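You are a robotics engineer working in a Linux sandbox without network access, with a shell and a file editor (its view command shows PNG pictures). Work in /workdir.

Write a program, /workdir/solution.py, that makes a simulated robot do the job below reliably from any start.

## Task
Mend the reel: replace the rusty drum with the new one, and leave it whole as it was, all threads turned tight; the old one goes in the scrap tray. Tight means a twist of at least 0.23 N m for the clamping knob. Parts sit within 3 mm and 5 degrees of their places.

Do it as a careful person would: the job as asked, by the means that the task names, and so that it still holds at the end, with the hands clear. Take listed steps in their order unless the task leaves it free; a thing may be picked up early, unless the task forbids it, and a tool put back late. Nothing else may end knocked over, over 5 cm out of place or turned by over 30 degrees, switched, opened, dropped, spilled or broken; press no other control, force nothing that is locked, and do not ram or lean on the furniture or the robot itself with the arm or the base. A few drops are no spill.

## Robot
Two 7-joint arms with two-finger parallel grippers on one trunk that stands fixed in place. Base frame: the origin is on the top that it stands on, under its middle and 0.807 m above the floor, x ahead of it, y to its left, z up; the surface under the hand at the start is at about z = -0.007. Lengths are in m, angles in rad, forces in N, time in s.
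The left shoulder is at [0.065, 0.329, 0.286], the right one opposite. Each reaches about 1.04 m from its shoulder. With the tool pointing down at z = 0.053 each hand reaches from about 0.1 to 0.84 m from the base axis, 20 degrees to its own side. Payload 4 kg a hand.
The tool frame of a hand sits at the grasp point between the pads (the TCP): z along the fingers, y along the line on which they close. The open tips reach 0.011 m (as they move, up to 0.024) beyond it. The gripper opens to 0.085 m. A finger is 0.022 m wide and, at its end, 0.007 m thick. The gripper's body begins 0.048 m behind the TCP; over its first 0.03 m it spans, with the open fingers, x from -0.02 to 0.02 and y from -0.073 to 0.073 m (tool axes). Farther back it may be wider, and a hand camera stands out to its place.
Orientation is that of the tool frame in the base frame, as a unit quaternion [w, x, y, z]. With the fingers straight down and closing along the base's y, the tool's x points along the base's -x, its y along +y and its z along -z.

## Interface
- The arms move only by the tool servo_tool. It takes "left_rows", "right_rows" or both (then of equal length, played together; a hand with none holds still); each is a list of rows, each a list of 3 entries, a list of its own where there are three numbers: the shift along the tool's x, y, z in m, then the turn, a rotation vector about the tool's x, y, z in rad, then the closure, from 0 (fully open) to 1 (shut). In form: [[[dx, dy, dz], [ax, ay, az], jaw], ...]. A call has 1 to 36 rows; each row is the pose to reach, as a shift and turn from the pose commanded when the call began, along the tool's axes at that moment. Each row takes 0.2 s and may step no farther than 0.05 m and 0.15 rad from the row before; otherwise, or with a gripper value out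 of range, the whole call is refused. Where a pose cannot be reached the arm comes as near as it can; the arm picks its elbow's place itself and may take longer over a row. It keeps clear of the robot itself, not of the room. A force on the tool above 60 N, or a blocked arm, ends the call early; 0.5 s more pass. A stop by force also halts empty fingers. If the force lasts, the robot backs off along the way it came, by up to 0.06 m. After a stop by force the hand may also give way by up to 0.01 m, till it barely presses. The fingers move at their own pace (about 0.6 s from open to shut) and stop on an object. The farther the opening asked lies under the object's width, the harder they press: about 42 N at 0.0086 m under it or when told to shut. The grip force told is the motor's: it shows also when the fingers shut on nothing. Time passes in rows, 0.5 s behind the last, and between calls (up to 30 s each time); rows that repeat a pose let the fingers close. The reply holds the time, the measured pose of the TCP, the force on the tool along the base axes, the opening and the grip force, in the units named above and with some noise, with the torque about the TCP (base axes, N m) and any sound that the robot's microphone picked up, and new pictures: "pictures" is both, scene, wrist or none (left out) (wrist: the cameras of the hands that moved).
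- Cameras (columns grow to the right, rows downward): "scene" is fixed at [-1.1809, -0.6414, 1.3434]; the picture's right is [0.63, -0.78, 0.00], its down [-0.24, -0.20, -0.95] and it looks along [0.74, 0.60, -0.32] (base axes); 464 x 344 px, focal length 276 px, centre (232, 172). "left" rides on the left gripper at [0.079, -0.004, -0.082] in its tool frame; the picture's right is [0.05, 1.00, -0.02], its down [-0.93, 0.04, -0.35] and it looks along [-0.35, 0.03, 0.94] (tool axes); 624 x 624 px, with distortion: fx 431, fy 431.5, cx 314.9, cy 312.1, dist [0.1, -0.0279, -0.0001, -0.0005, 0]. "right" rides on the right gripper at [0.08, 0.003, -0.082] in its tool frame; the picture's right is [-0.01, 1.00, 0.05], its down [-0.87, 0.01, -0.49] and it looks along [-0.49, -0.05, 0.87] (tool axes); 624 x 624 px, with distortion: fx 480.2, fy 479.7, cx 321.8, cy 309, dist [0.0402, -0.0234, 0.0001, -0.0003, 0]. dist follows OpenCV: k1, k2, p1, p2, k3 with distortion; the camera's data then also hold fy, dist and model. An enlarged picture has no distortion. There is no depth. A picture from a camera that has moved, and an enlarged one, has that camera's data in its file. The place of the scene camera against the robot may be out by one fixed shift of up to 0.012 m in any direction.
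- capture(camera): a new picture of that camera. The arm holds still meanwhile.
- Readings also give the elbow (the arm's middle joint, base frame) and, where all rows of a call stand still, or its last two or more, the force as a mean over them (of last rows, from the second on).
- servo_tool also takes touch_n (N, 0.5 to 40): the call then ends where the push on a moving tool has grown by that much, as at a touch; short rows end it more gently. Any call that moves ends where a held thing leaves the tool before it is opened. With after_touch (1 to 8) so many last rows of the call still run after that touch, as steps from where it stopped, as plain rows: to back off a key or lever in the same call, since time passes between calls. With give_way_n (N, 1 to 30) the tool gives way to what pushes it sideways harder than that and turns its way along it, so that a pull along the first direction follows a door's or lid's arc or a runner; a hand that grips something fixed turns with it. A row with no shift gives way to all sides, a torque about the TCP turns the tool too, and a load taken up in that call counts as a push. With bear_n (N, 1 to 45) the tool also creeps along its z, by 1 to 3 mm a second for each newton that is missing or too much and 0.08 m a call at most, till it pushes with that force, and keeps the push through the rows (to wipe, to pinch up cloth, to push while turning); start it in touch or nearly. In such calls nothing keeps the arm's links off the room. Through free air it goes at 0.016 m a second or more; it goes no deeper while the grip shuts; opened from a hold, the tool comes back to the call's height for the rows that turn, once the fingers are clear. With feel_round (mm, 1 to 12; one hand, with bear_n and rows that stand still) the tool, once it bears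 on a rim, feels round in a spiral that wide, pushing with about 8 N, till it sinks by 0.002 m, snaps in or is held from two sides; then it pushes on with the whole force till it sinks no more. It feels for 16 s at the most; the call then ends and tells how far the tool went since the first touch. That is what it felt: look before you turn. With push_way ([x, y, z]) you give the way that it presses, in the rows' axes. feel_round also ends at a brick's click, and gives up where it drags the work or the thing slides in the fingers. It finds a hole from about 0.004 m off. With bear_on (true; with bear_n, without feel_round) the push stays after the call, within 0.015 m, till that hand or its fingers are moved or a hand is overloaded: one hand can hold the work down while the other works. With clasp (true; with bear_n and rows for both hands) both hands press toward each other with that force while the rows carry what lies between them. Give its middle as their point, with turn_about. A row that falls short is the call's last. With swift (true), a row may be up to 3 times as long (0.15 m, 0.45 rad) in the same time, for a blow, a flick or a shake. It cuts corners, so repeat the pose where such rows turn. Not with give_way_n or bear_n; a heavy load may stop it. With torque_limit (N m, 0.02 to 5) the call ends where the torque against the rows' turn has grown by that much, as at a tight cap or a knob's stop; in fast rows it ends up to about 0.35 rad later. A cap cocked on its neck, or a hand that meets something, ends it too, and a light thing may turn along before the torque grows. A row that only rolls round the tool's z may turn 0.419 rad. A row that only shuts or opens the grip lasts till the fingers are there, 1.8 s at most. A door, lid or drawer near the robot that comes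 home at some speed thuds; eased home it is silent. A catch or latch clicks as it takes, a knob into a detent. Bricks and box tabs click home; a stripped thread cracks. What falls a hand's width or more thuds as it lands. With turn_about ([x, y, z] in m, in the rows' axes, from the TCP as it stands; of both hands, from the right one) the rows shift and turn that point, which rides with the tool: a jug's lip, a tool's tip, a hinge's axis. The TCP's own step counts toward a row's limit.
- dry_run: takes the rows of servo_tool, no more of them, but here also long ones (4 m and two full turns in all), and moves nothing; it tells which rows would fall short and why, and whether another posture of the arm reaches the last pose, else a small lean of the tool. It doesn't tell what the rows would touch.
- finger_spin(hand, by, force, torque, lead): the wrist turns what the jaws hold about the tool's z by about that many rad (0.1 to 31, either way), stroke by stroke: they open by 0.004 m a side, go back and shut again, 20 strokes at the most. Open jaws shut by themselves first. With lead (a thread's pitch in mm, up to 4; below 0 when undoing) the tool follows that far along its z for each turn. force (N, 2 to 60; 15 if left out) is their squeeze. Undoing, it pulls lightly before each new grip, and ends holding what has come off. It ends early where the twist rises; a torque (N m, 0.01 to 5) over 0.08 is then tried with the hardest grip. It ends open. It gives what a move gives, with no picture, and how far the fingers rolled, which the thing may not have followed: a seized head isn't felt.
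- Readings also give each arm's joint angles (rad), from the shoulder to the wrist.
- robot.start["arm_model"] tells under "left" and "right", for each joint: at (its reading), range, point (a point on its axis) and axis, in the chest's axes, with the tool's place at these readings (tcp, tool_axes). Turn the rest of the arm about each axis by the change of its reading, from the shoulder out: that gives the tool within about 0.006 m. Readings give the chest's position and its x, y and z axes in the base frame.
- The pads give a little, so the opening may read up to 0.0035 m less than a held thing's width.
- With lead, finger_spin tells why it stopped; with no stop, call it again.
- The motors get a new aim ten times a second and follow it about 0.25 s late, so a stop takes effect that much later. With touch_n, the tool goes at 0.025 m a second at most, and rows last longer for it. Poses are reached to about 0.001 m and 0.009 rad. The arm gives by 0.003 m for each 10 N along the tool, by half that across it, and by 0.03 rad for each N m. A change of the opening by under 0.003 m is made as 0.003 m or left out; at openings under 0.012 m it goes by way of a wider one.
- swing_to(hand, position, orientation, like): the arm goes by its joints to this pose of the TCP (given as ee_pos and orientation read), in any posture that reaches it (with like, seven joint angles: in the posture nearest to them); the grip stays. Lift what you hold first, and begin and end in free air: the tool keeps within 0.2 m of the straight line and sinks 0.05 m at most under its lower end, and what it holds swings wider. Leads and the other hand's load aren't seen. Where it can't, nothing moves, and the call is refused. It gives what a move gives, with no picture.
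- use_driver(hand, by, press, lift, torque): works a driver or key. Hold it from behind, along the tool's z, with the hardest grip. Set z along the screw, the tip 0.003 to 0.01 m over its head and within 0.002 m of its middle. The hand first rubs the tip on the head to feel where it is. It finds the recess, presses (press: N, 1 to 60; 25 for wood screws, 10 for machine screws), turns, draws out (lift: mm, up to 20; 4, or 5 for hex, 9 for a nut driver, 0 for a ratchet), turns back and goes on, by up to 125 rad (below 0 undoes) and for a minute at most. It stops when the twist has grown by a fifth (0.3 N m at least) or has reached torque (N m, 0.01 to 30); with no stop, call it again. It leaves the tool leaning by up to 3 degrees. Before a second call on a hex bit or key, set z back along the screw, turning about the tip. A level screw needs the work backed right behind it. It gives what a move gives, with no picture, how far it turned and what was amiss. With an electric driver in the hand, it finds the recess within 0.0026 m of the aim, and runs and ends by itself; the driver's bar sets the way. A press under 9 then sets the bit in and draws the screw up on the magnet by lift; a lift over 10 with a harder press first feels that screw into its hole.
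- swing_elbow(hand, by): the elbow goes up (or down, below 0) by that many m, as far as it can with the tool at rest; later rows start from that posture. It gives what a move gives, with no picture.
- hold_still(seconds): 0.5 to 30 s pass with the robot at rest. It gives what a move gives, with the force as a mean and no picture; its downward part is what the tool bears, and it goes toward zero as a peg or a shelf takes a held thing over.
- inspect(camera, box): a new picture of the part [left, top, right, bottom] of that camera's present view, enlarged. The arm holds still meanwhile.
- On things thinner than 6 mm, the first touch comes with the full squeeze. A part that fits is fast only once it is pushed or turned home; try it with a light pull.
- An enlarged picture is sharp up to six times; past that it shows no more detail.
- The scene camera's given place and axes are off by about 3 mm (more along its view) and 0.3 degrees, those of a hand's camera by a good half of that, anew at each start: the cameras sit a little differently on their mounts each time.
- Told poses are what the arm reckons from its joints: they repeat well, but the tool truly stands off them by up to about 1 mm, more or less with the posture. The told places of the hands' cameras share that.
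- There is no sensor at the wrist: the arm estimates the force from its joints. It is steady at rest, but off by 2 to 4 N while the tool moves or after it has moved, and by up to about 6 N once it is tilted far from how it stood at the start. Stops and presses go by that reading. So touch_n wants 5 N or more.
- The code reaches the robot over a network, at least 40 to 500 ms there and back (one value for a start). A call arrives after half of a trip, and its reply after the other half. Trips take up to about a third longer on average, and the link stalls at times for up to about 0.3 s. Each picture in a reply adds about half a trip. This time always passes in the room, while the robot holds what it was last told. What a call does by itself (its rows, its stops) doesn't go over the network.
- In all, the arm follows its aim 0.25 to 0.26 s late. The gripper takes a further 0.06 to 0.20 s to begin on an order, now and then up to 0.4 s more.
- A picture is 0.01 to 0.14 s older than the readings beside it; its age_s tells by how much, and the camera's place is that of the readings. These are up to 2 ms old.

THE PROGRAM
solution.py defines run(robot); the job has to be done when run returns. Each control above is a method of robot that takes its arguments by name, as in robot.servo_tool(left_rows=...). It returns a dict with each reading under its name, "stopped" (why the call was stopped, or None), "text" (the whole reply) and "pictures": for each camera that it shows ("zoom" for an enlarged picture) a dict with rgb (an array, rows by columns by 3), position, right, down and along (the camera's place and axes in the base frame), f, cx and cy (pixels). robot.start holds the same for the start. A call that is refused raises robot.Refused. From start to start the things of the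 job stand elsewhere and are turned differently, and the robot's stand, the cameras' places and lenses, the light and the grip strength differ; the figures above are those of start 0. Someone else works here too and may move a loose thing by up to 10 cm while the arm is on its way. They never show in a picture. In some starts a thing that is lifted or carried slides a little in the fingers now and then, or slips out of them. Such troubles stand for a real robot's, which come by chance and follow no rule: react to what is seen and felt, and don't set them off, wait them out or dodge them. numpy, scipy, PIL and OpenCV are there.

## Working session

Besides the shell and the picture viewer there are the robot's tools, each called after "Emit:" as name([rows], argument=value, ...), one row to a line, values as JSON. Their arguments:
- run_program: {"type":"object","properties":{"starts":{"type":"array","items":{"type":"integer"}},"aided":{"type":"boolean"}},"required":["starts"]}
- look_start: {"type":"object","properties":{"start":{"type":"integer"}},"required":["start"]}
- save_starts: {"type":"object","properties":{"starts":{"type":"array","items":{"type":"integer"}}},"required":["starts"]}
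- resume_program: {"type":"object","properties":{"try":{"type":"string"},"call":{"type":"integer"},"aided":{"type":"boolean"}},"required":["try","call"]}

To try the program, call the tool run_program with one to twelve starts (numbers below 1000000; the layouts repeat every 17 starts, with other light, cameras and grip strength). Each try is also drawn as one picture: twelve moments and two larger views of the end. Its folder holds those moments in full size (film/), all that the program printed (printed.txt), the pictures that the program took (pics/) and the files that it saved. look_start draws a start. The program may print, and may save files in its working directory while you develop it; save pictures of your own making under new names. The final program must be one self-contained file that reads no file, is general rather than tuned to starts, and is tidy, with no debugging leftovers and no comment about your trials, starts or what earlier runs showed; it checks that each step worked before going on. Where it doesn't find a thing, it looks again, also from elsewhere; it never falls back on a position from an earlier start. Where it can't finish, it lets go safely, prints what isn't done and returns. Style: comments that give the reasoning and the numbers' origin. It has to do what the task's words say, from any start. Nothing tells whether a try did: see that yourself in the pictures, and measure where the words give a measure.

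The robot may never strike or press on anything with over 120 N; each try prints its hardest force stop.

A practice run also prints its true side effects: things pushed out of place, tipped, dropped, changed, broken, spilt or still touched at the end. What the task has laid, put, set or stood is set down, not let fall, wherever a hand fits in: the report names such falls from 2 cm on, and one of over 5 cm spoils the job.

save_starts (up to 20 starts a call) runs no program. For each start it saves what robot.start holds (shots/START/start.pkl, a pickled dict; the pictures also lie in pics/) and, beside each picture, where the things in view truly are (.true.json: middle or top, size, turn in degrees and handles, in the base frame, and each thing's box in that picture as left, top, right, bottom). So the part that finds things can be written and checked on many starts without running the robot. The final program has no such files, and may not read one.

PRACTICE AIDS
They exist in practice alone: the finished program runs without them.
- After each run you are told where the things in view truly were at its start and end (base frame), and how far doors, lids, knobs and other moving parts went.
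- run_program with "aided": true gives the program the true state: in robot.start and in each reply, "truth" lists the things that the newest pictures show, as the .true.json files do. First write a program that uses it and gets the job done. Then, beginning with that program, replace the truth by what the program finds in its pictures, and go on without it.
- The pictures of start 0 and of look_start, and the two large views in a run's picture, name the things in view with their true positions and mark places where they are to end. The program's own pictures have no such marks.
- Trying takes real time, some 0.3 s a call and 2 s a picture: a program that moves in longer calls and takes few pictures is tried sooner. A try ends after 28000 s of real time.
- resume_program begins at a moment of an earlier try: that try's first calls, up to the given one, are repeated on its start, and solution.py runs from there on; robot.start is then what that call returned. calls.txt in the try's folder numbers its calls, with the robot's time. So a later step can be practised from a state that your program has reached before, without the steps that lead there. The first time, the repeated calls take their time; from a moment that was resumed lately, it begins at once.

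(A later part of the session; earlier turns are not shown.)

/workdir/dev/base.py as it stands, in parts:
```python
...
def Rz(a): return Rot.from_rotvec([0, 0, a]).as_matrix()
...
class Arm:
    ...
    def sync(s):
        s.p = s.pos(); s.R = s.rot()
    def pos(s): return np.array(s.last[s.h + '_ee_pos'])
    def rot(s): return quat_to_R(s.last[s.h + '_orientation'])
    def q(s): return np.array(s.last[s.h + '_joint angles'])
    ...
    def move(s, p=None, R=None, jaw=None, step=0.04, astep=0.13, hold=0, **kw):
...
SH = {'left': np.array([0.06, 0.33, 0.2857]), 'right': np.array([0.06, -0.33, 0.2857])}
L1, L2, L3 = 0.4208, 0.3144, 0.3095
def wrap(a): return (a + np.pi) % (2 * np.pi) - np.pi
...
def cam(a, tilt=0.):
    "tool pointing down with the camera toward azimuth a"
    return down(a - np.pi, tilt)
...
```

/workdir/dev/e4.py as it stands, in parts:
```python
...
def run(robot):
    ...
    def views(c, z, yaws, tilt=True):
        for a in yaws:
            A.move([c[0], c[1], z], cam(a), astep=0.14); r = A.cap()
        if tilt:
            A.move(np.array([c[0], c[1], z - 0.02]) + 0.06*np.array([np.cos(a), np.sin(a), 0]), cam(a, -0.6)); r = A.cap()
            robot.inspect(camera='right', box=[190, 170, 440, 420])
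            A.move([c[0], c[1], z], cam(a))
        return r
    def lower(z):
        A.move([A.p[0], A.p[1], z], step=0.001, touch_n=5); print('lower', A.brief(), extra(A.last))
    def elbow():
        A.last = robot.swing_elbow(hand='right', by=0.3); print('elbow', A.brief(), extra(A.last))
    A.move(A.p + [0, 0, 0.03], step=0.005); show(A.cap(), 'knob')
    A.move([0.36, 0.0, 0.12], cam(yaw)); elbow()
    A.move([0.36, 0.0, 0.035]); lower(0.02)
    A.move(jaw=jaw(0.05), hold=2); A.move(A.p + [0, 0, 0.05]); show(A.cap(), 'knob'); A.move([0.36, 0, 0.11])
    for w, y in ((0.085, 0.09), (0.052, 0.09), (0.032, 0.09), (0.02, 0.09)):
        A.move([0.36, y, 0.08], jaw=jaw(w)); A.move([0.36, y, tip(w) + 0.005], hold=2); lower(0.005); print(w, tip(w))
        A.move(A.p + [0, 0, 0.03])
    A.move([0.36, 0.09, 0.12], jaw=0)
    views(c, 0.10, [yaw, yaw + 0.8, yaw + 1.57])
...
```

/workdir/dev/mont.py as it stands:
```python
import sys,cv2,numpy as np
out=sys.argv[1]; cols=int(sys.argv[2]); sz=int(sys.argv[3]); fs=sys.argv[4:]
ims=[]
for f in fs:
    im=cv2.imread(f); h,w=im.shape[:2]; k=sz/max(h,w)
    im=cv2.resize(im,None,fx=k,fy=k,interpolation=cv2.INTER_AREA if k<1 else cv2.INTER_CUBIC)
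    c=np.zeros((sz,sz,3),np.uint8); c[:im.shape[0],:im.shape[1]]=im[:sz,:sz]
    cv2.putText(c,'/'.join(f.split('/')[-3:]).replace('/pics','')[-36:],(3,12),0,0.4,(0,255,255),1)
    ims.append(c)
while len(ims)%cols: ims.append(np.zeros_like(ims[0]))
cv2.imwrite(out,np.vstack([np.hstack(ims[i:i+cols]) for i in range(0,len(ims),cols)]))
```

View /tmp/a.png

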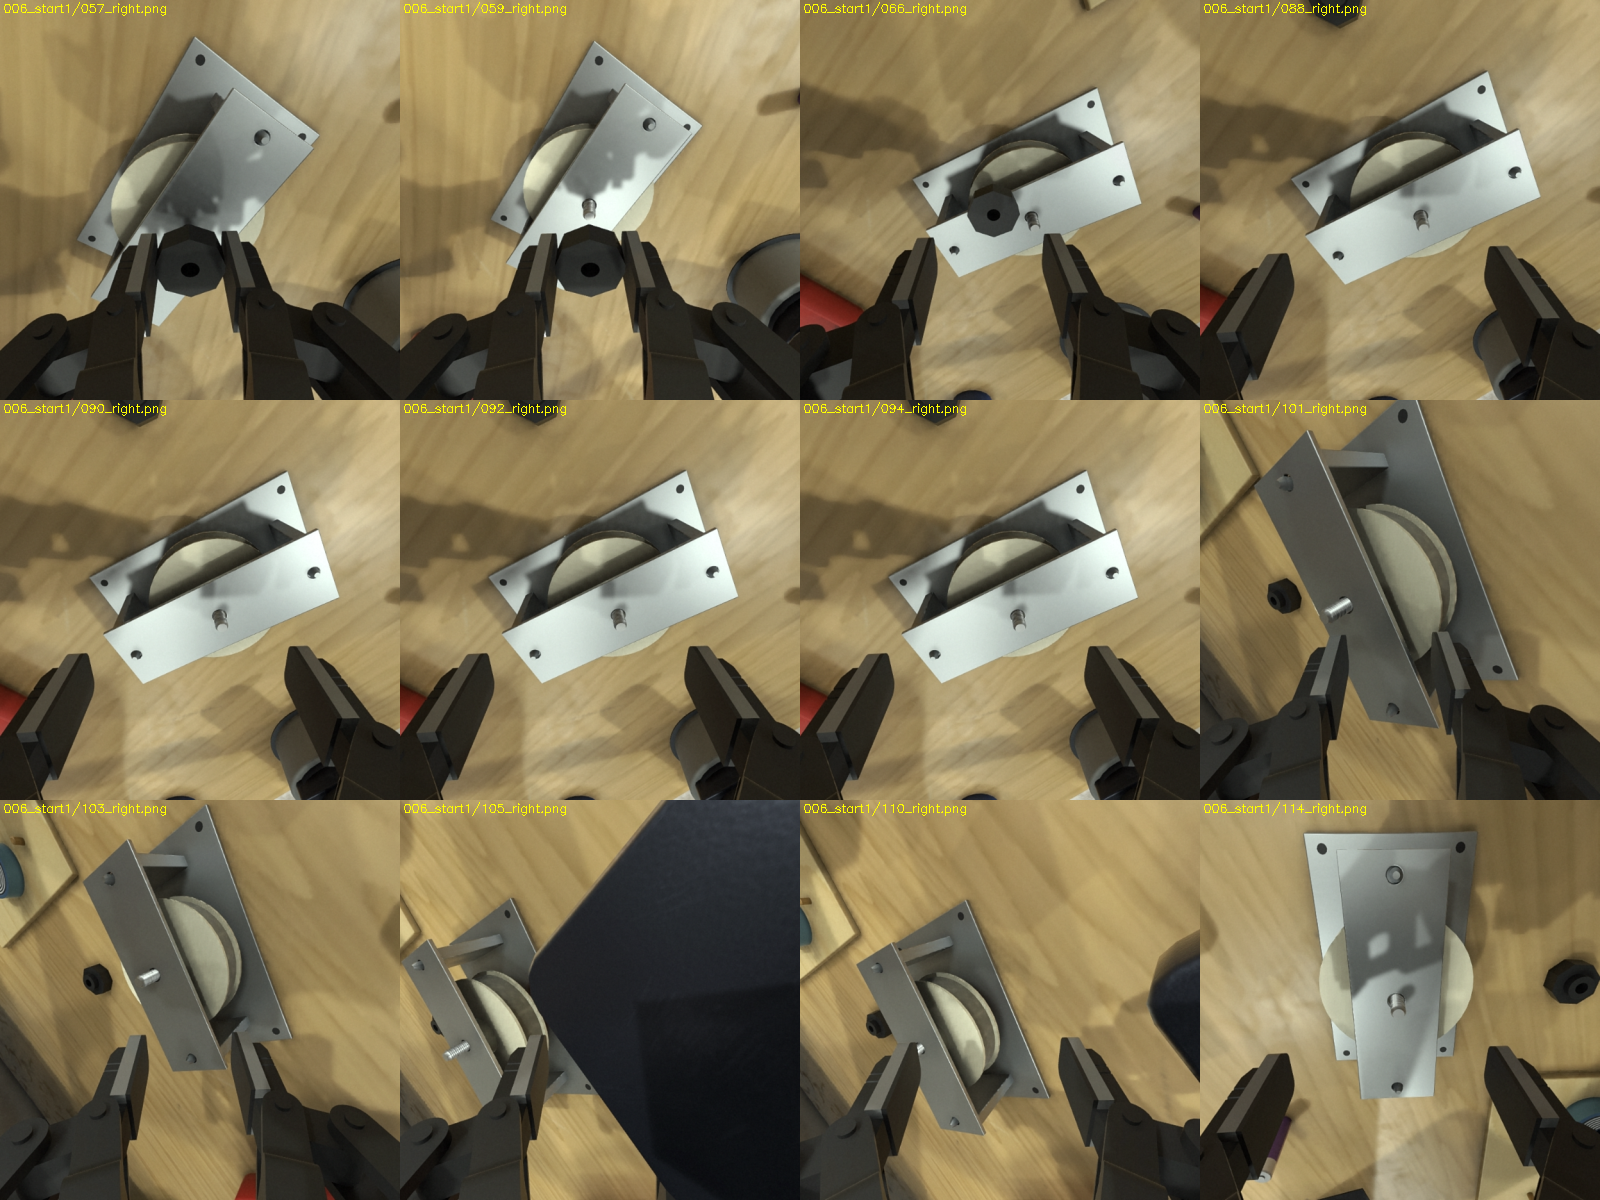

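```bash
cd /workdir && cat >> dev/base.py <<'EOF'

def to_polar(h, p, R):
    t = R[:, 2]; w = p - L3 * t - SH[h]; az = np.arctan2(w[1], w[0])
    Rl = Rz(-az) @ R; ax = np.cross(-Z, Rl[:, 2]); sn = np.linalg.norm(ax)
    lean = ax * (np.arctan2(sn, -Rl[2, 2]) / sn if sn > 1e-9 else 0)
    x = Rot.from_rotvec(-lean).apply(Rl[:, 0])
    return np.array([az, np.hypot(w[0], w[1]), p[2], lean[0], lean[1], np.arctan2(x[1], x[0])])
def from_polar(h, v):
    R = Rz(v[0]) @ Rot.from_rotvec([v[3], v[4], 0]).as_matrix() @ cam(v[5])
    p = SH[h] + v[1] * np.array([np.cos(v[0]), np.sin(v[0]), 0]) + L3 * R[:, 2]; p[2] = v[2]
    return p, R
def go(s, p=None, R=None, jaw=None, step=0.03, astep=0.13, hold=0, **kw):
    p = s.p if p is None else np.array(p, float); R = s.R if R is None else R
    if jaw is not None: s.jaw = jaw
    a, b = to_polar(s.h, s.p, s.R), to_polar(s.h, p, R)
    fine = [from_polar(s.h, a + (b - a) * u) for u in np.linspace(0, 1, 21)]
    n = 20 * max(max(np.linalg.norm(x[0] - y[0]) / step, Rot.from_matrix(x[1].T @ y[1]).magnitude() / astep) for x, y in zip(fine, fine[1:]))
    n = max(1, int(np.ceil(n - 1e-6)))
    way = [from_polar(s.h, a + (b - a) * k / n) for k in range(1, n + 1)]; way += [way[-1]] * hold
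    for i in range(0, len(way), 36):
        part = way[i:i + 36]
        rows = [[(s.R.T @ (q - s.p)).tolist(), Rot.from_matrix(s.R.T @ Q).as_rotvec().tolist(), s.jaw] for q, Q in part]
        s.last = s.r.servo_tool(**{s.h + '_rows': rows}, **kw)
        if s.last['stopped']:
            if "row's line" in s.last['stopped']:
                d = part[-1][0] - s.p; s.p = s.p + d * ((s.pos() - s.p) @ d) / (d @ d + 1e-12); return s.last
            if 'feel_round' in kw or 'torque_limit' in kw: s.sync(); return s.last
            raise RuntimeError(s.last['text'])
        if 'out of reach' in s.last['text']: raise RuntimeError(s.last['text'])
        s.p, s.R = part[-1]
    return s.last
Arm.move = go
def brief(s):
    l = s.last; h = s.h
    return f"t={l['t']} p={l[h+'_ee_pos']} err={np.round(1000*(s.pos()-s.p),1).tolist()} rot={np.round(Rot.from_matrix(s.rot()@s.R.T).as_rotvec(),3).tolist()} F={l[h+'_force']} T={l[h+'_ft_torque']} w={l[h+'_width']} g={l[h+'_finger_force']} q37={l[h+'_joint angles'][2]},{l[h+'_joint angles'][6]} {'STOP' if l['stopped'] else ''}"
Arm.brief = brief
def extra(r):
    skip = ('t:', 'left_', 'right_', 'chest', 'head', 'left joints', 'right joints', 'stops so')
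    return [l for l in r['text'].split('\n') if not l.startswith(skip) and "row's line" not in l]
def tip(w): return 0.0105 + np.sqrt(0.05705**2 - (w/2 - 0.0051)**2) - 0.043
EOF
cat dev/base.py dev/e4.py > solution.py
```

```text
(no output)
```

Emit:
resume_program(try="004_start1", call=43, aided=true)

```text
start 1: the program crashed; ended at 264 s after 3 calls; force stops 0; side effects: reel knob is still touched; picture: runs/007_start1/film.png
truly, at the start (base frame, m): reel frame middle [0.217, -0.054, 0.034], turned -111.0 degrees; new drum middle [0.355, -0.241, 0.015], turned 124.0 degrees; strap spool middle [0.217, -0.054, 0.035], turned -111.0 degrees; side plate middle [0.217, -0.054, 0.053], turned -111.0 degrees; clamping knob middle [0.217, -0.054, 0.063], turned 2.0 degrees; reel scrap top [0.281, 0.229, 0.004], turned -90.0 degrees; reel leaflet middle [0.633, -0.023, 0.267], turned -87.0 degrees; leaflet riser middle [0.615, -0.024, 0.067], turned -87.0 degrees; reel parts board middle [0.345, -0.311, 0.008], turned -106.0 degrees; label roll lid middle [0.67, -0.362, 0.094], turned to -0.0 degrees (shut 0.0, open 100.0); postage label printer middle [0.625, -0.363, 0.044], turned -88.0 degrees; scrap tray middle [0.281, 0.229, 0.014], turned -90.0 degrees; punch lever middle [0.635, 0.442, 0.283], turned to -0.0 degrees (shut 0.0, open 60.0)
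truly, at the end (base frame, m): reel frame middle [0.219, -0.055, 0.034], turned -107.0 degrees; new drum middle [0.355, -0.241, 0.015], turned 124.0 degrees; strap spool middle [0.219, -0.055, 0.035], turned -107.0 degrees; side plate middle [0.219, -0.055, 0.053], turned -107.0 degrees; clamping knob middle [0.244, -0.04, 0.104], turned -87.0 degrees; reel scrap top [0.281, 0.229, 0.004], turned -90.0 degrees; alkaline battery middle [0.084, -0.156, 0.025], turned -169.0 degrees; reel leaflet middle [0.633, -0.023, 0.267], turned -87.0 degrees; leaflet riser middle [0.615, -0.024, 0.067], turned -87.0 degrees; scrap tray middle [0.281, 0.229, 0.014], turned -90.0 degrees; reel parts board middle [0.345, -0.311, 0.008], turned -106.0 degrees; sticky tape middle [0.023, 0.201, 0.009], turned -107.0 degrees; punch lever middle [0.635, 0.442, 0.283], turned to -0.0 degrees (shut 0.0, open 60.0); punch waste drawer middle [0.54, 0.44, 0.012], slid to 0.0 (shut 0.0, open 0.118); heavy hole punch middle [0.576, 0.441, 0.051], turned -88.0 degrees
truly, parts that move: label roll lid turns from 0 (shut) to 100 (open) degrees: -0 at the start, -0 to -0 on the way, -0 at the end; punch lever turns from 0 (shut) to 60 (open) degrees: -0 at the start, -0 to -0 on the way, -0 at the end; punch waste drawer slides from 0 (shut) to 118 (open) mm: 0 at the start, 0 to 0 on the way, 0 at the end
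   TRUE clamping knob [0.218, -0.055, 0.105] [0.032, 0.032, 0.017] -118.0 1 [0.096, 0.114]
Traceback (most recent call last):
  File "solution.py", line 141, in run
    A.move([0.36, 0.0, 0.12], cam(yaw)); elbow()
    ~~~~~~^^^^^^^^^^^^^^^^^^^^^^^^^^^^^
  File "solution.py", line 111, in go
    if 'out of reach' in s.last['text']: raise RuntimeError(s.last['text'])
                                         ^^^^^^^^^^^^^^^^^^^^^^^^^^^^^^^^^^
RuntimeError: t: 263.5
left_ee_pos: [0.4597, 0.1111, 0.2863]
left_orientation: [0.001, -0.126, 0.992, -0.001]
left_force: [2.1, 0.7, 0.4]
left_ft_torque: [-0.01, 0.2, -0.08]
left_width: 0.0853
left_finger_force: 0.0
left_joint angles: [0.438, 0.374, -0.087, 1.464, 0.033, 1.304, 2.36]
left_elbow: [0.1998, 0.2701, 0.6782]
right_ee_pos: [0.2446, -0.0406, 0.1221]
right_orientation: [-0.001, 0.934, -0.358, 0.006]
right_force: [-0.7, -2.2, 0.6]
right_ft_torque: [0.3, -0.09, 0.0]
right_width: 0.0323
right_finger_force: 83.1
right_joint angles: [0.333, 1.59, -2.11, 2.096, 1.304, 2.053, 3.061]
right_elbow: [0.4629, -0.2058, 0.2841]
right hand out of reach, approached as far as the arm can: row 5 (row 5: joint 6, 7 at its end (1 is at the shoulder); short by 0.007 m and 0.105 rad)
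right joints allow a turn about the tool's z of: [6.283, 0.0]
chest position: [-0.0001, -0.0, 0.2858]
chest axes: [[1.0, 0.0, 0.0], [0.0, 1.0, 0.0], [0.0, 0.0, 1.0]]
head pan, tilt: [0.227, 1.201]
stops so far: 1
```

```bash
cd /workdir && python3 - <<'EOF'
s=open('dev/base.py').read()
s=s.replace("    fine = [from_polar","    q7 = s.q()[6] * (1 if s.h == 'right' else -1); a[5] = q7 + wrap(a[5] - q7)\n    fine = [from_polar")
open('dev/base.py','w').write(s)
EOF
cat dev/base.py dev/e4.py > solution.py
```

```text
(no output)
```

Emit:
resume_program(try="004_start1", call=43, aided=true)

```text
start 1: the program crashed; ended at 287 s after 12 calls; force stops 0; side effects: none; picture: runs/008_start1/film.png
truly, at the start (base frame, m): reel frame middle [0.217, -0.054, 0.034], turned -111.0 degrees; new drum middle [0.355, -0.241, 0.015], turned 124.0 degrees; strap spool middle [0.217, -0.054, 0.035], turned -111.0 degrees; side plate middle [0.217, -0.054, 0.053], turned -111.0 degrees; clamping knob middle [0.217, -0.054, 0.063], turned 2.0 degrees; reel scrap top [0.281, 0.229, 0.004], turned -90.0 degrees; reel leaflet middle [0.633, -0.023, 0.267], turned -87.0 degrees; leaflet riser middle [0.615, -0.024, 0.067], turned -87.0 degrees; reel parts board middle [0.345, -0.311, 0.008], turned -106.0 degrees; label roll lid middle [0.67, -0.362, 0.094], turned to -0.0 degrees (shut 0.0, open 100.0); postage label printer middle [0.625, -0.363, 0.044], turned -88.0 degrees; scrap tray middle [0.281, 0.229, 0.014], turned -90.0 degrees; punch lever middle [0.635, 0.442, 0.283], turned to -0.0 degrees (shut 0.0, open 60.0)
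truly, at the end (base frame, m): reel frame middle [0.219, -0.055, 0.034], turned -107.0 degrees; new drum middle [0.355, -0.241, 0.015], turned 124.0 degrees; strap spool middle [0.219, -0.055, 0.035], turned -107.0 degrees; side plate middle [0.219, -0.055, 0.053], turned -107.0 degrees; clamping knob middle [0.361, -0.001, 0.008], turned 28.0 degrees; reel scrap top [0.281, 0.229, 0.004], turned -90.0 degrees; reel leaflet middle [0.633, -0.023, 0.267], turned -87.0 degrees; scrap tray middle [0.281, 0.229, 0.014], turned -90.0 degrees; leaflet riser middle [0.615, -0.024, 0.067], turned -87.0 degrees; reel parts board middle [0.345, -0.311, 0.008], turned -106.0 degrees; punch lever middle [0.635, 0.442, 0.283], turned to -0.0 degrees (shut 0.0, open 60.0); sticky tape middle [0.023, 0.201, 0.009], turned -107.0 degrees; punch waste drawer middle [0.54, 0.44, 0.012], slid to 0.0 (shut 0.0, open 0.118); heavy hole punch middle [0.576, 0.441, 0.051], turned -88.0 degrees
truly, parts that move: label roll lid turns from 0 (shut) to 100 (open) degrees: -0 at the start, -0 to -0 on the way, -0 at the end; punch lever turns from 0 (shut) to 60 (open) degrees: -0 at the start, -0 to -0 on the way, -0 at the end; punch waste drawer slides from 0 (shut) to 118 (open) mm: 0 at the start, 0 to 0 on the way, 0 at the end
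   TRUE clamping knob [0.218, -0.055, 0.105] [0.032, 0.032, 0.017] -117.0 1 [0.096, 0.114]
elbow t=276.9 p=[0.3602, 0.0009, 0.1198] err=[0.2, 0.9, -0.2] rot=[-0.003, -0.002, 0.003] F=[-1.1, -0.4, 1.8] T=[-0.07, -0.16, -0.08] w=0.0323 g=82.9 q37=-0.257,0.269  ['right hand out of reach, approached as far as the arm can: row 1']
lower t=281.6 p=[0.3603, 0.0002, 0.0263] err=[0.3, 0.2, -0.0] rot=[-0.003, -0.002, 0.003] F=[-0.3, -1.7, 1.7] T=[0.29, -0.03, 0.01] w=0.0323 g=82.6 q37=-0.201,0.216 STOP []
   TRUE clamping knob [0.361, -0.001, 0.008] [0.032, 0.032, 0.017] 28.0 0 [0.0, 0.017]
Traceback (most recent call last):
  File "solution.py", line 146, in run
    A.move([0.36, y, 0.08], jaw=jaw(w)); A.move([0.36, y, tip(w) + 0.005], hold=2); lower(0.005); print(w, tip(w))
    ~~~~~~^^^^^^^^^^^^^^^^^^^^^^^^^^^^^
  File "solution.py", line 112, in go
    if 'out of reach' in s.last['text']: raise RuntimeError(s.last['text'])
                                         ^^^^^^^^^^^^^^^^^^^^^^^^^^^^^^^^^^
RuntimeError: t: 287.2
left_ee_pos: [0.4597, 0.1111, 0.2861]
left_orientation: [0.001, -0.126, 0.992, 0.0]
left_force: [2.1, 0.8, 0.3]
left_ft_torque: [-0.02, 0.2, -0.08]
left_width: 0.0853
left_finger_force: 0.1
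left_joint angles: [0.438, 0.374, -0.087, 1.464, 0.033, 1.304, 2.36]
left_elbow: [0.2012, 0.27, 0.6779]
right_ee_pos: [0.3615, 0.0398, 0.0963]
right_orientation: [0.002, 0.803, 0.596, 0.0]
right_force: [-0.2, -0.8, 2.5]
right_ft_torque: [0.13, -0.17, 0.01]
right_width: 0.0853
right_finger_force: 0.0
right_joint angles: [0.728, 0.658, -0.246, 1.689, 0.211, 0.822, 0.206]
right_elbow: [0.255, -0.164, 0.6199]
right hand out of reach, approached as far as the arm can: row 2 (row 2: the arm would meet the other arm; short by 0.006 m and 0.0 rad)
right joints allow a turn about the tool's z of: [0.175, -0.175]
chest position: [-0.0001, -0.0, 0.2858]
chest axes: [[1.0, 0.0, 0.0], [0.0, 1.0, 0.0], [0.0, 0.0, 1.0]]
head pan, tilt: [0.227, 1.201]
stops so far: 1
```

```bash
cd /workdir && python3 - <<'EOF'
s=open('dev/e4.py').read()
s=s.replace("    A.move(A.p + [0, 0, 0.03], step=0.005)","    L = Arm(robot, 'left'); L.move([0.40, 0.16, 0.27]); L.move([0.2, 0.6, 0.25], cam(0.5)); print(L.brief())\n    A.move(A.p + [0, 0, 0.03], step=0.005)")
open('dev/e4.py','w').write(s)
s=open('dev/base.py').read()
s=s.replace("raise RuntimeError(s.last['text'])","raise RuntimeError(s.brief() + str(extra(s.last)))")
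open('dev/base.py','w').write(s)
EOF
cat dev/base.py dev/e4.py > solution.py
```

```text
(no output)
```

Emit:
resume_program(try="004_start1", call=43, aided=true)

```text
start 1: the program crashed; ended at 331 s after 37 calls; force stops 0; side effects: none; picture: runs/009_start1/film.png
truly, at the start (base frame, m): reel frame middle [0.217, -0.054, 0.034], turned -111.0 degrees; new drum middle [0.355, -0.241, 0.015], turned 124.0 degrees; strap spool middle [0.217, -0.054, 0.035], turned -111.0 degrees; side plate middle [0.217, -0.054, 0.053], turned -111.0 degrees; clamping knob middle [0.217, -0.054, 0.063], turned 2.0 degrees; reel scrap top [0.281, 0.229, 0.004], turned -90.0 degrees; reel leaflet middle [0.633, -0.023, 0.267], turned -87.0 degrees; leaflet riser middle [0.615, -0.024, 0.067], turned -87.0 degrees; reel parts board middle [0.345, -0.311, 0.008], turned -106.0 degrees; label roll lid middle [0.67, -0.362, 0.094], turned to -0.0 degrees (shut 0.0, open 100.0); postage label printer middle [0.625, -0.363, 0.044], turned -88.0 degrees; scrap tray middle [0.281, 0.229, 0.014], turned -90.0 degrees; punch lever middle [0.635, 0.442, 0.283], turned to -0.0 degrees (shut 0.0, open 60.0)
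truly, at the end (base frame, m): reel frame middle [0.219, -0.055, 0.034], turned -107.0 degrees; new drum middle [0.355, -0.241, 0.015], turned 124.0 degrees; strap spool middle [0.219, -0.055, 0.035], turned -107.0 degrees; side plate middle [0.219, -0.055, 0.053], turned -107.0 degrees; clamping knob middle [0.36, 0.0, 0.008], turned 28.0 degrees; rusty drum middle [0.219, -0.055, 0.011], turned -107.0 degrees; reel scrap top [0.281, 0.229, 0.004], turned -90.0 degrees; sticky tape middle [0.023, 0.201, 0.009], turned -107.0 degrees; scrap tray middle [0.281, 0.229, 0.014], turned -90.0 degrees; reel parts board middle [0.345, -0.311, 0.008], turned -106.0 degrees; punch waste drawer middle [0.54, 0.44, 0.012], slid to 0.0 (shut 0.0, open 0.118)
truly, parts that move: label roll lid turns from 0 (shut) to 100 (open) degrees: -0 at the start, -0 to -0 on the way, -0 at the end; punch lever turns from 0 (shut) to 60 (open) degrees: -0 at the start, -0 to -0 on the way, -0 at the end; punch waste drawer slides from 0 (shut) to 118 (open) mm: 0 at the start, 0 to 0 on the way, 0 at the end
032, 0.032, 0.017] -118.0 1 [0.096, 0.114]
elbow t=284.5 p=[0.36, 0.0003, 0.1196] err=[0.0, 0.3, -0.4] rot=[-0.002, -0.004, -0.001] F=[-1.1, -0.8, -1.0] T=[0.13, -0.11, -0.07] w=0.0323 g=83.0 q37=-0.258,0.262  ['right hand out of reach, approached as far as the arm can: row 1']
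lower t=289.0 p=[0.3601, 0.0005, 0.026] err=[0.1, 0.5, -0.0] rot=[-0.002, -0.004, -0.001] F=[0.7, -1.4, 3.0] T=[0.24, 0.12, -0.01] w=0.0323 g=82.7 q37=-0.201,0.208 STOP []
   TRUE clamping knob [0.36, 0.0, 0.008] [0.032, 0.032, 0.017] 28.0 0 [0.0, 0.017]
lower t=299.2 p=[0.3597, 0.0906, 0.0104] err=[-0.3, 0.6, -0.0] rot=[0.0, 0.0, -0.001] F=[1.3, -1.7, 2.1] T=[0.25, 0.18, 0.12] w=0.0853 g=0.3 q37=-0.209,0.124 STOP []
0.085 0.010580651109285709
lower t=305.6 p=[0.3601, 0.0907, 0.0202] err=[0.1, 0.7, -0.0] rot=[0.0, 0.0, -0.001] F=[0.1, -2.5, 3.5] T=[0.36, 0.13, -0.02] w=0.0524 g=0.1 q37=-0.216,0.127 STOP []
0.052 0.02058382522011766
lower t=312.2 p=[0.3601, 0.0905, 0.0231] err=[0.1, 0.5, -0.0] rot=[0.003, -0.0, -0.001] F=[0.1, -0.2, -0.6] T=[0.0, 0.01, 0.07] w=0.0323 g=0.0 q37=-0.218,0.126 STOP []
0.032 0.023499040170345778
lower t=318.8 p=[0.3597, 0.0899, 0.0238] err=[-0.3, -0.1, -0.0] rot=[0.003, -0.0, -0.001] F=[0.4, -0.2, 1.6] T=[0.0, 0.17, 0.11] w=0.0204 g=0.0 q37=-0.22,0.126 STOP []
0.02 0.024339181028582735
Traceback (most recent call last):
  File "solution.py", line 150, in run
    views(c, 0.10, [yaw, yaw + 0.8, yaw + 1.57])
    ~~~~~^^^^^^^^^^^^^^^^^^^^^^^^^^^^^^^^^^^^^^^
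  File "solution.py", line 133, in views
    A.move(np.array([c[0], c[1], z - 0.02]) + 0.06*np.array([np.cos(a), np.sin(a), 0]), cam(a, -0.6)); r = A.cap()
    ~~~~~~^^^^^^^^^^^^^^^^^^^^^^^^^^^^^^^^^^^^^^^^^^^^^^^^^^^^^^^^^^^^^^^^^^^^^^^^^^^^^^^^^^^^^^^^^^^
  File "solution.py", line 112, in go
    if 'out of reach' in s.last['text']: raise RuntimeError(s.brief() + str(extra(s.last)))
                                         ^^^^^^^^^^^^^^^^^^^^^^^^^^^^^^^^^^^^^^^^^^^^^^^^^^
RuntimeError: t=330.8 p=[0.1648, -0.0393, 0.0816] err=[-54.2, 15.7, -18.4] rot=[-0.186, -0.542, -0.004] F=[-0.3, -3.7, 0.2] T=[0.57, 0.02, 0.09] w=0.0853 g=0.0 q37=-0.422,0.281 ["right hand out of reach, approached as far as the arm can: row 6 (row 6: the arm would meet the robot's body; short by 0.004 m and 0.035 rad)"]
```

```bash
cd /workdir && python3 - <<'EOF'
s=open('dev/e4.py').read()
a=s.index("    L = Arm(robot, 'left')"); b=s.index("    views(c, 0.10")
s=s[:a]+"    A.jaw=0\n"+s[b:]
s=s.replace("[yaw, yaw + 0.8, yaw + 1.57]","[yaw + 1.57, yaw + 0.6, yaw - 0.4, yaw - 1.57]")
open('dev/e5.py','w').write(s)
EOF
cat dev/base.py dev/e5.py > solution.py
```

```text
(no output)
```

Emit:
resume_program(try="009_start1", call=35, aided=true)

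```text
start 1: the program ran to its end; ended at 270 s after 93 calls; force stops 0; side effects: none; picture: runs/010_start1/film.png
truly, at the start (base frame, m): reel frame middle [0.217, -0.054, 0.034], turned -111.0 degrees; new drum middle [0.355, -0.241, 0.015], turned 124.0 degrees; strap spool middle [0.217, -0.054, 0.035], turned -111.0 degrees; side plate middle [0.217, -0.054, 0.053], turned -111.0 degrees; clamping knob middle [0.217, -0.054, 0.063], turned 2.0 degrees; reel scrap top [0.281, 0.229, 0.004], turned -90.0 degrees; reel leaflet middle [0.633, -0.023, 0.267], turned -87.0 degrees; leaflet riser middle [0.615, -0.024, 0.067], turned -87.0 degrees; reel parts board middle [0.345, -0.311, 0.008], turned -106.0 degrees; label roll lid middle [0.67, -0.362, 0.094], turned to -0.0 degrees (shut 0.0, open 100.0); postage label printer middle [0.625, -0.363, 0.044], turned -88.0 degrees; scrap tray middle [0.281, 0.229, 0.014], turned -90.0 degrees; punch lever middle [0.635, 0.442, 0.283], turned to -0.0 degrees (shut 0.0, open 60.0)
truly, at the end (base frame, m): reel frame middle [0.364, 0.005, 0.034], turned -111.0 degrees; new drum middle [0.355, -0.241, 0.015], turned 124.0 degrees; strap spool middle [0.364, 0.004, 0.035], turned -111.0 degrees; side plate middle [0.365, 0.005, 0.053], turned -111.0 degrees; clamping knob middle [0.364, 0.005, 0.066], turned 1.0 degrees; reel scrap top [0.281, 0.229, 0.004], turned -90.0 degrees; alkaline battery middle [0.084, -0.156, 0.025], turned -169.0 degrees; reel leaflet middle [0.633, -0.023, 0.267], turned -87.0 degrees; leaflet riser middle [0.615, -0.024, 0.067], turned -87.0 degrees; reel parts board middle [0.345, -0.311, 0.008], turned -106.0 degrees; scrap tray middle [0.281,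 0.229, 0.014], turned -90.0 degrees; sticky tape middle [0.023, 0.201, 0.009], turned -107.0 degrees; punch lever middle [0.635, 0.442, 0.283], turned to -0.0 degrees (shut 0.0, open 60.0); punch waste drawer middle [0.54, 0.44, 0.012], slid to 0.0 (shut 0.0, open 0.118); heavy hole punch middle [0.576, 0.441, 0.051], turned -88.0 degrees
truly, parts that move: label roll lid turns from 0 (shut) to 100 (open) degrees: -0 at the start, -0 to -0 on the way, -0 at the end; punch lever turns from 0 (shut) to 60 (open) degrees: -0 at the start, -0 to -0 on the way, -0 at the end; punch waste drawer slides from 0 (shut) to 118 (open) mm: 0 at the start, 0 to 0 on the way, 0 at the end; middle left bench drawer slides from 0 (shut) to 450 (open) mm: 0 at the start, 0 to 0 on the way, 0 at the end
=[0.4, -1.0, -3.0] T=[0.3, 0.09, -0.11] w=0.0476 g=82.5 q37=-0.319,0.112 STOP []
   TRUE side plate [0.365, 0.005, 0.053] [0.141, 0.048, 0.003] -111.0 0 [0.052, 0.054]
   TRUE clamping knob [0.364, 0.005, 0.066] [0.032, 0.032, 0.017] 1.0 0 [0.057, 0.074]
   TRUE reel frame [0.364, 0.005, 0.034] [0.162, 0.099, 0.069] -111.0 0 [0.0, 0.069]
   TRUE strap spool [0.364, 0.004, 0.035] [0.09, 0.09, 0.032] -111.0 0 [0.019, 0.051]
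t=183.3 p=[0.2212, -0.0485, 0.0607] err=[4.2, 5.5, -4.5] rot=[0.011, -0.005, -0.002] F=[0.1, -0.8, 1.7] T=[0.22, 0.07, 0.02] w=0.0095 g=0.1 q37=-0.271,-0.15 
t=187.9 p=[0.221, -0.0493, 0.1257] err=[4.0, 4.7, -4.5] rot=[0.011, -0.005, -0.002] F=[-0.2, -1.1, 1.7] T=[0.19, -0.12, -0.31] w=0.0095 g=0.1 q37=-0.379,-0.045 
   TRUE reel frame [0.364, 0.005, 0.034] [0.162, 0.099, 0.069] -111.0 0 [0.0, 0.069]
   TRUE new drum [0.355, -0.241, 0.015] [0.051, 0.051, 0.015] 124.0 0 [0.007, 0.022]
   TRUE strap spool [0.364, 0.004, 0.035] [0.09, 0.09, 0.032] -111.0 0 [0.019, 0.051]
lower t=197.9 p=[0.3644, -0.1246, 0.0258] err=[4.4, 5.4, -4.2] rot=[0.011, -0.005, -0.002] F=[2.1, -0.6, 0.0] T=[0.22, 0.37, 0.01] w=0.0095 g=0.0 q37=-0.218,0.316  []
   TRUE strap spool [0.364, 0.004, 0.035] [0.09, 0.09, 0.032] -111.0 0 [0.019, 0.051]
   TRUE reel frame [0.364, 0.005, 0.034] [0.162, 0.099, 0.069] -111.0 0 [0.0, 0.069]
   TRUE new drum [0.355, -0.241, 0.015] [0.051, 0.051, 0.015] 124.0 0 [0.007, 0.022]
t=227.0 p=[0.2215, -0.0479, 0.0223] err=[4.5, 6.1, -4.5] rot=[0.009, -0.006, -0.002] F=[-0.9, -0.6, 2.8] T=[0.1, -0.09, 0.03] w=0.0683 g=0.0 q37=-0.168,-0.176 
t=229.0 p=[0.2217, -0.0478, 0.0224] err=[4.7, 6.2, -4.4] rot=[0.011, -0.005, -0.002] F=[-1.2, -1.1, 2.2] T=[0.18, -0.15, -0.03] w=0.0405 g=0.2 q37=-0.168,-0.176 
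t=234.3 p=[0.2213, -0.0489, 0.1022] err=[4.3, 5.1, -4.6] rot=[0.01, -0.008, -0.002] F=[-0.6, -1.9, -1.0] T=[0.15, 0.08, -0.13] w=0.0405 g=0.1 q37=-0.321,-0.07 
   TRUE reel frame [0.364, 0.005, 0.034] [0.162, 0.099, 0.069] -111.0 0 [0.0, 0.069]
   TRUE new drum [0.355, -0.241, 0.015] [0.051, 0.051, 0.015] 124.0 0 [0.007, 0.022]
lower t=243.5 p=[0.286, 0.2345, 0.0263] err=[5.0, 5.5, -0.0] rot=[0.009, -0.006, 0.001] F=[0.4, -2.8, 2.3] T=[0.37, 0.14, 0.01] w=0.0405 g=0.1 q37=-0.253,-0.138 STOP []
   TRUE new drum [0.355, -0.241, 0.015] [0.051, 0.051, 0.015] 124.0 0 [0.007, 0.022]
   TRUE reel frame [0.364, 0.005, 0.034] [0.162, 0.099, 0.069] -111.0 0 [0.0, 0.069]
   TRUE new drum [0.355, -0.241, 0.015] [0.051, 0.051, 0.015] 124.0 0 [0.007, 0.022]
```

```bash
cd /workdir && tail -5 runs/009_start1/calls.txt
```

```text
76 325.8 s servo_tool
77 326.0 s capture
78 328.3 s servo_tool
79 328.6 s capture
80 330.8 s servo_tool
```

Emit:
resume_program(try="009_start1", call=78, aided=true)

```text
start 1: the program ran to its end; ended at 475 s after 93 calls; force stops 0; side effects: none; picture: runs/011_start1/film.png
truly, at the start (base frame, m): reel frame middle [0.217, -0.054, 0.034], turned -111.0 degrees; new drum middle [0.355, -0.241, 0.015], turned 124.0 degrees; strap spool middle [0.217, -0.054, 0.035], turned -111.0 degrees; side plate middle [0.217, -0.054, 0.053], turned -111.0 degrees; clamping knob middle [0.217, -0.054, 0.063], turned 2.0 degrees; reel scrap top [0.281, 0.229, 0.004], turned -90.0 degrees; reel leaflet middle [0.633, -0.023, 0.267], turned -87.0 degrees; leaflet riser middle [0.615, -0.024, 0.067], turned -87.0 degrees; reel parts board middle [0.345, -0.311, 0.008], turned -106.0 degrees; label roll lid middle [0.67, -0.362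, 0.094], turned to -0.0 degrees (shut 0.0, open 100.0); postage label printer middle [0.625, -0.363, 0.044], turned -88.0 degrees; scrap tray middle [0.281, 0.229, 0.014], turned -90.0 degrees; punch lever middle [0.635, 0.442, 0.283], turned to -0.0 degrees (shut 0.0, open 60.0)
truly, at the end (base frame, m): reel frame middle [0.219, -0.055, 0.034], turned -107.0 degrees; new drum middle [0.355, -0.241, 0.015], turned 124.0 degrees; strap spool middle [0.36, -0.131, 0.016], turned -108.0 degrees; side plate middle [0.36, -0.001, 0.018], turned -107.0 degrees; rusty drum middle [0.281, 0.229, 0.011], turned -108.0 degrees; reel scrap top [0.281, 0.229, 0.004], turned -90.0 degrees; alkaline battery middle [0.084, -0.156, 0.025], turned -169.0 degrees; reel parts board middle [0.345, -0.311, 0.008], turned -106.0 degrees; scrap tray middle [0.281, 0.229, 0.014], turned -90.0 degrees; leaflet riser middle [0.615, -0.024, 0.067], turned -87.0 degrees; sticky tape middle [0.023, 0.201, 0.009], turned -107.0 degrees; reel leaflet middle [0.633, -0.023, 0.267], turned -87.0 degrees; punch waste drawer middle [0.54, 0.44, 0.012], slid to 0.0 (shut 0.0, open 0.118)
truly, parts that move: label roll lid turns from 0 (shut) to 100 (open) degrees: -0 at the start, -0 to -0 on the way, -0 at the end; punch lever turns from 0 (shut) to 60 (open) degrees: -0 at the start, -0 to -0 on the way, -0 at the end; punch waste drawer slides from 0 (shut) to 118 (open) mm: 0 at the start, 0 to 0 on the way, 0 at the end; middle left bench drawer slides from 0 (shut) to 450 (open) mm: 0 at the start, 0 to 0 on the way, 0 at the end
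 -0.0548, 0.0657] err=[-0.5, 0.2, 0.5] rot=[-0.005, 0.004, 0.003] F=[0.1, -2.7, 2.5] T=[0.38, 0.14, 0.09] w=0.0286 g=84.9 q37=-0.262,-0.059 
t=396.4 p=[0.2191, -0.0549, 0.1306] err=[0.1, 0.1, 0.4] rot=[-0.005, 0.004, 0.001] F=[-0.3, -1.0, -0.7] T=[0.13, 0.02, -0.21] w=0.0286 g=84.8 q37=-0.356,0.04 
   TRUE reel frame [0.218, -0.055, 0.034] [0.162, 0.099, 0.069] -107.0 0 [0.0, 0.069]
   TRUE new drum [0.355, -0.241, 0.015] [0.051, 0.051, 0.015] 124.0 0 [0.007, 0.022]
   TRUE strap spool [0.219, -0.055, 0.1] [0.09, 0.09, 0.032] -107.0 0 [0.084, 0.116]
   TRUE rusty drum [0.218, -0.055, 0.011] [0.051, 0.051, 0.015] -108.0 0 [0.003, 0.019]
lower t=403.8 p=[0.3597, -0.1303, 0.0466] err=[-0.3, -0.3, -0.0] rot=[-0.005, 0.004, 0.003] F=[-1.2, -1.4, 2.3] T=[0.11, -0.2, -0.01] w=0.0286 g=85.0 q37=-0.197,0.443 STOP []
   TRUE strap spool [0.36, -0.131, 0.016] [0.09, 0.09, 0.032] -108.0 0 [0.0, 0.032]
   TRUE reel frame [0.218, -0.055, 0.034] [0.162, 0.099, 0.069] -107.0 0 [0.0, 0.069]
   TRUE new drum [0.355, -0.241, 0.015] [0.051, 0.051, 0.015] 124.0 0 [0.007, 0.022]
   TRUE rusty drum [0.218, -0.055, 0.011] [0.051, 0.051, 0.015] -108.0 0 [0.003, 0.019]
t=432.3 p=[0.2185, -0.0554, 0.0268] err=[-0.5, -0.4, 0.0] rot=[0.0, 0.003, -0.004] F=[1.2, -2.2, 3.2] T=[0.35, 0.3, -0.11] w=0.0683 g=0.1 q37=-0.148,-0.051 
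t=434.3 p=[0.2184, -0.0556, 0.0268] err=[-0.6, -0.6, 0.0] rot=[0.0, 0.003, -0.004] F=[1.1, -2.3, 3.7] T=[0.35, 0.3, -0.11] w=0.0517 g=84.7 q37=-0.148,-0.051 
t=439.5 p=[0.2183, -0.0545, 0.1067] err=[-0.7, 0.5, -0.1] rot=[0.002, 0.001, -0.004] F=[0.3, 0.6, -1.7] T=[-0.05, 0.08, -0.17] w=0.0517 g=85.1 q37=-0.276,0.038 
   TRUE reel frame [0.219, -0.055, 0.034] [0.162, 0.099, 0.069] -107.0 0 [0.0, 0.069]
   TRUE new drum [0.355, -0.241, 0.015] [0.051, 0.051, 0.015] 124.0 0 [0.007, 0.022]
   TRUE rusty drum [0.218, -0.054, 0.091] [0.051, 0.051, 0.015] -108.0 0 [0.083, 0.098]
lower t=448.6 p=[0.2813, 0.2291, 0.0272] err=[0.3, 0.1, -0.0] rot=[0.002, 0.001, -0.004] F=[1.0, -0.6, 1.7] T=[-0.06, 0.27, -0.02] w=0.0517 g=84.3 q37=-0.216,-0.065 STOP []
   TRUE new drum [0.355, -0.241, 0.015] [0.051, 0.051, 0.015] 124.0 0 [0.007, 0.022]
   TRUE rusty drum [0.281, 0.229, 0.011] [0.051, 0.051, 0.015] -108.0 0 [0.004, 0.019]
   TRUE reel frame [0.219, -0.055, 0.034] [0.162, 0.099, 0.069] -107.0 0 [0.0, 0.069]
   TRUE new drum [0.355, -0.241, 0.015] [0.051, 0.051, 0.015] 124.0 0 [0.007, 0.022]
   TRUE rusty drum [0.281, 0.229, 0.011] [0.051, 0.051, 0.015] -108.0 0 [0.004, 0.019]
```

```bash
cd /workdir && P=runs/011_start1/pics; F=($(ls $P/*_right.png)); echo ${#F[@]}; ls $P/*.png | xargs -n1 basename | tr '\n' ' '; python3 dev/mont.py /tmp/a.png 4 470 $P/*_zoom.png ${F[7]} ${F[16]} ${F[25]} ${F[-1]}
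```

```text
33
100_right.png 102_right.png 104_right.png 106_right.png 108_right.png 109_zoom.png 115_right.png 117_right.png 119_right.png 125_right.png 128_right.png 130_right.png 132_right.png 134_right.png 137_right.png 138_zoom.png 143_right.png 145_right.png 147_right.png 153_right.png 156_right.png 158_right.png 160_right.png 162_right.png 164_right.png 165_zoom.png 171_right.png 173_right.png 175_right.png 181_right.png 184_right.png 186_right.png 188_right.png 190_right.png 192_right.png 193_zoom.png 198_right.png 
```

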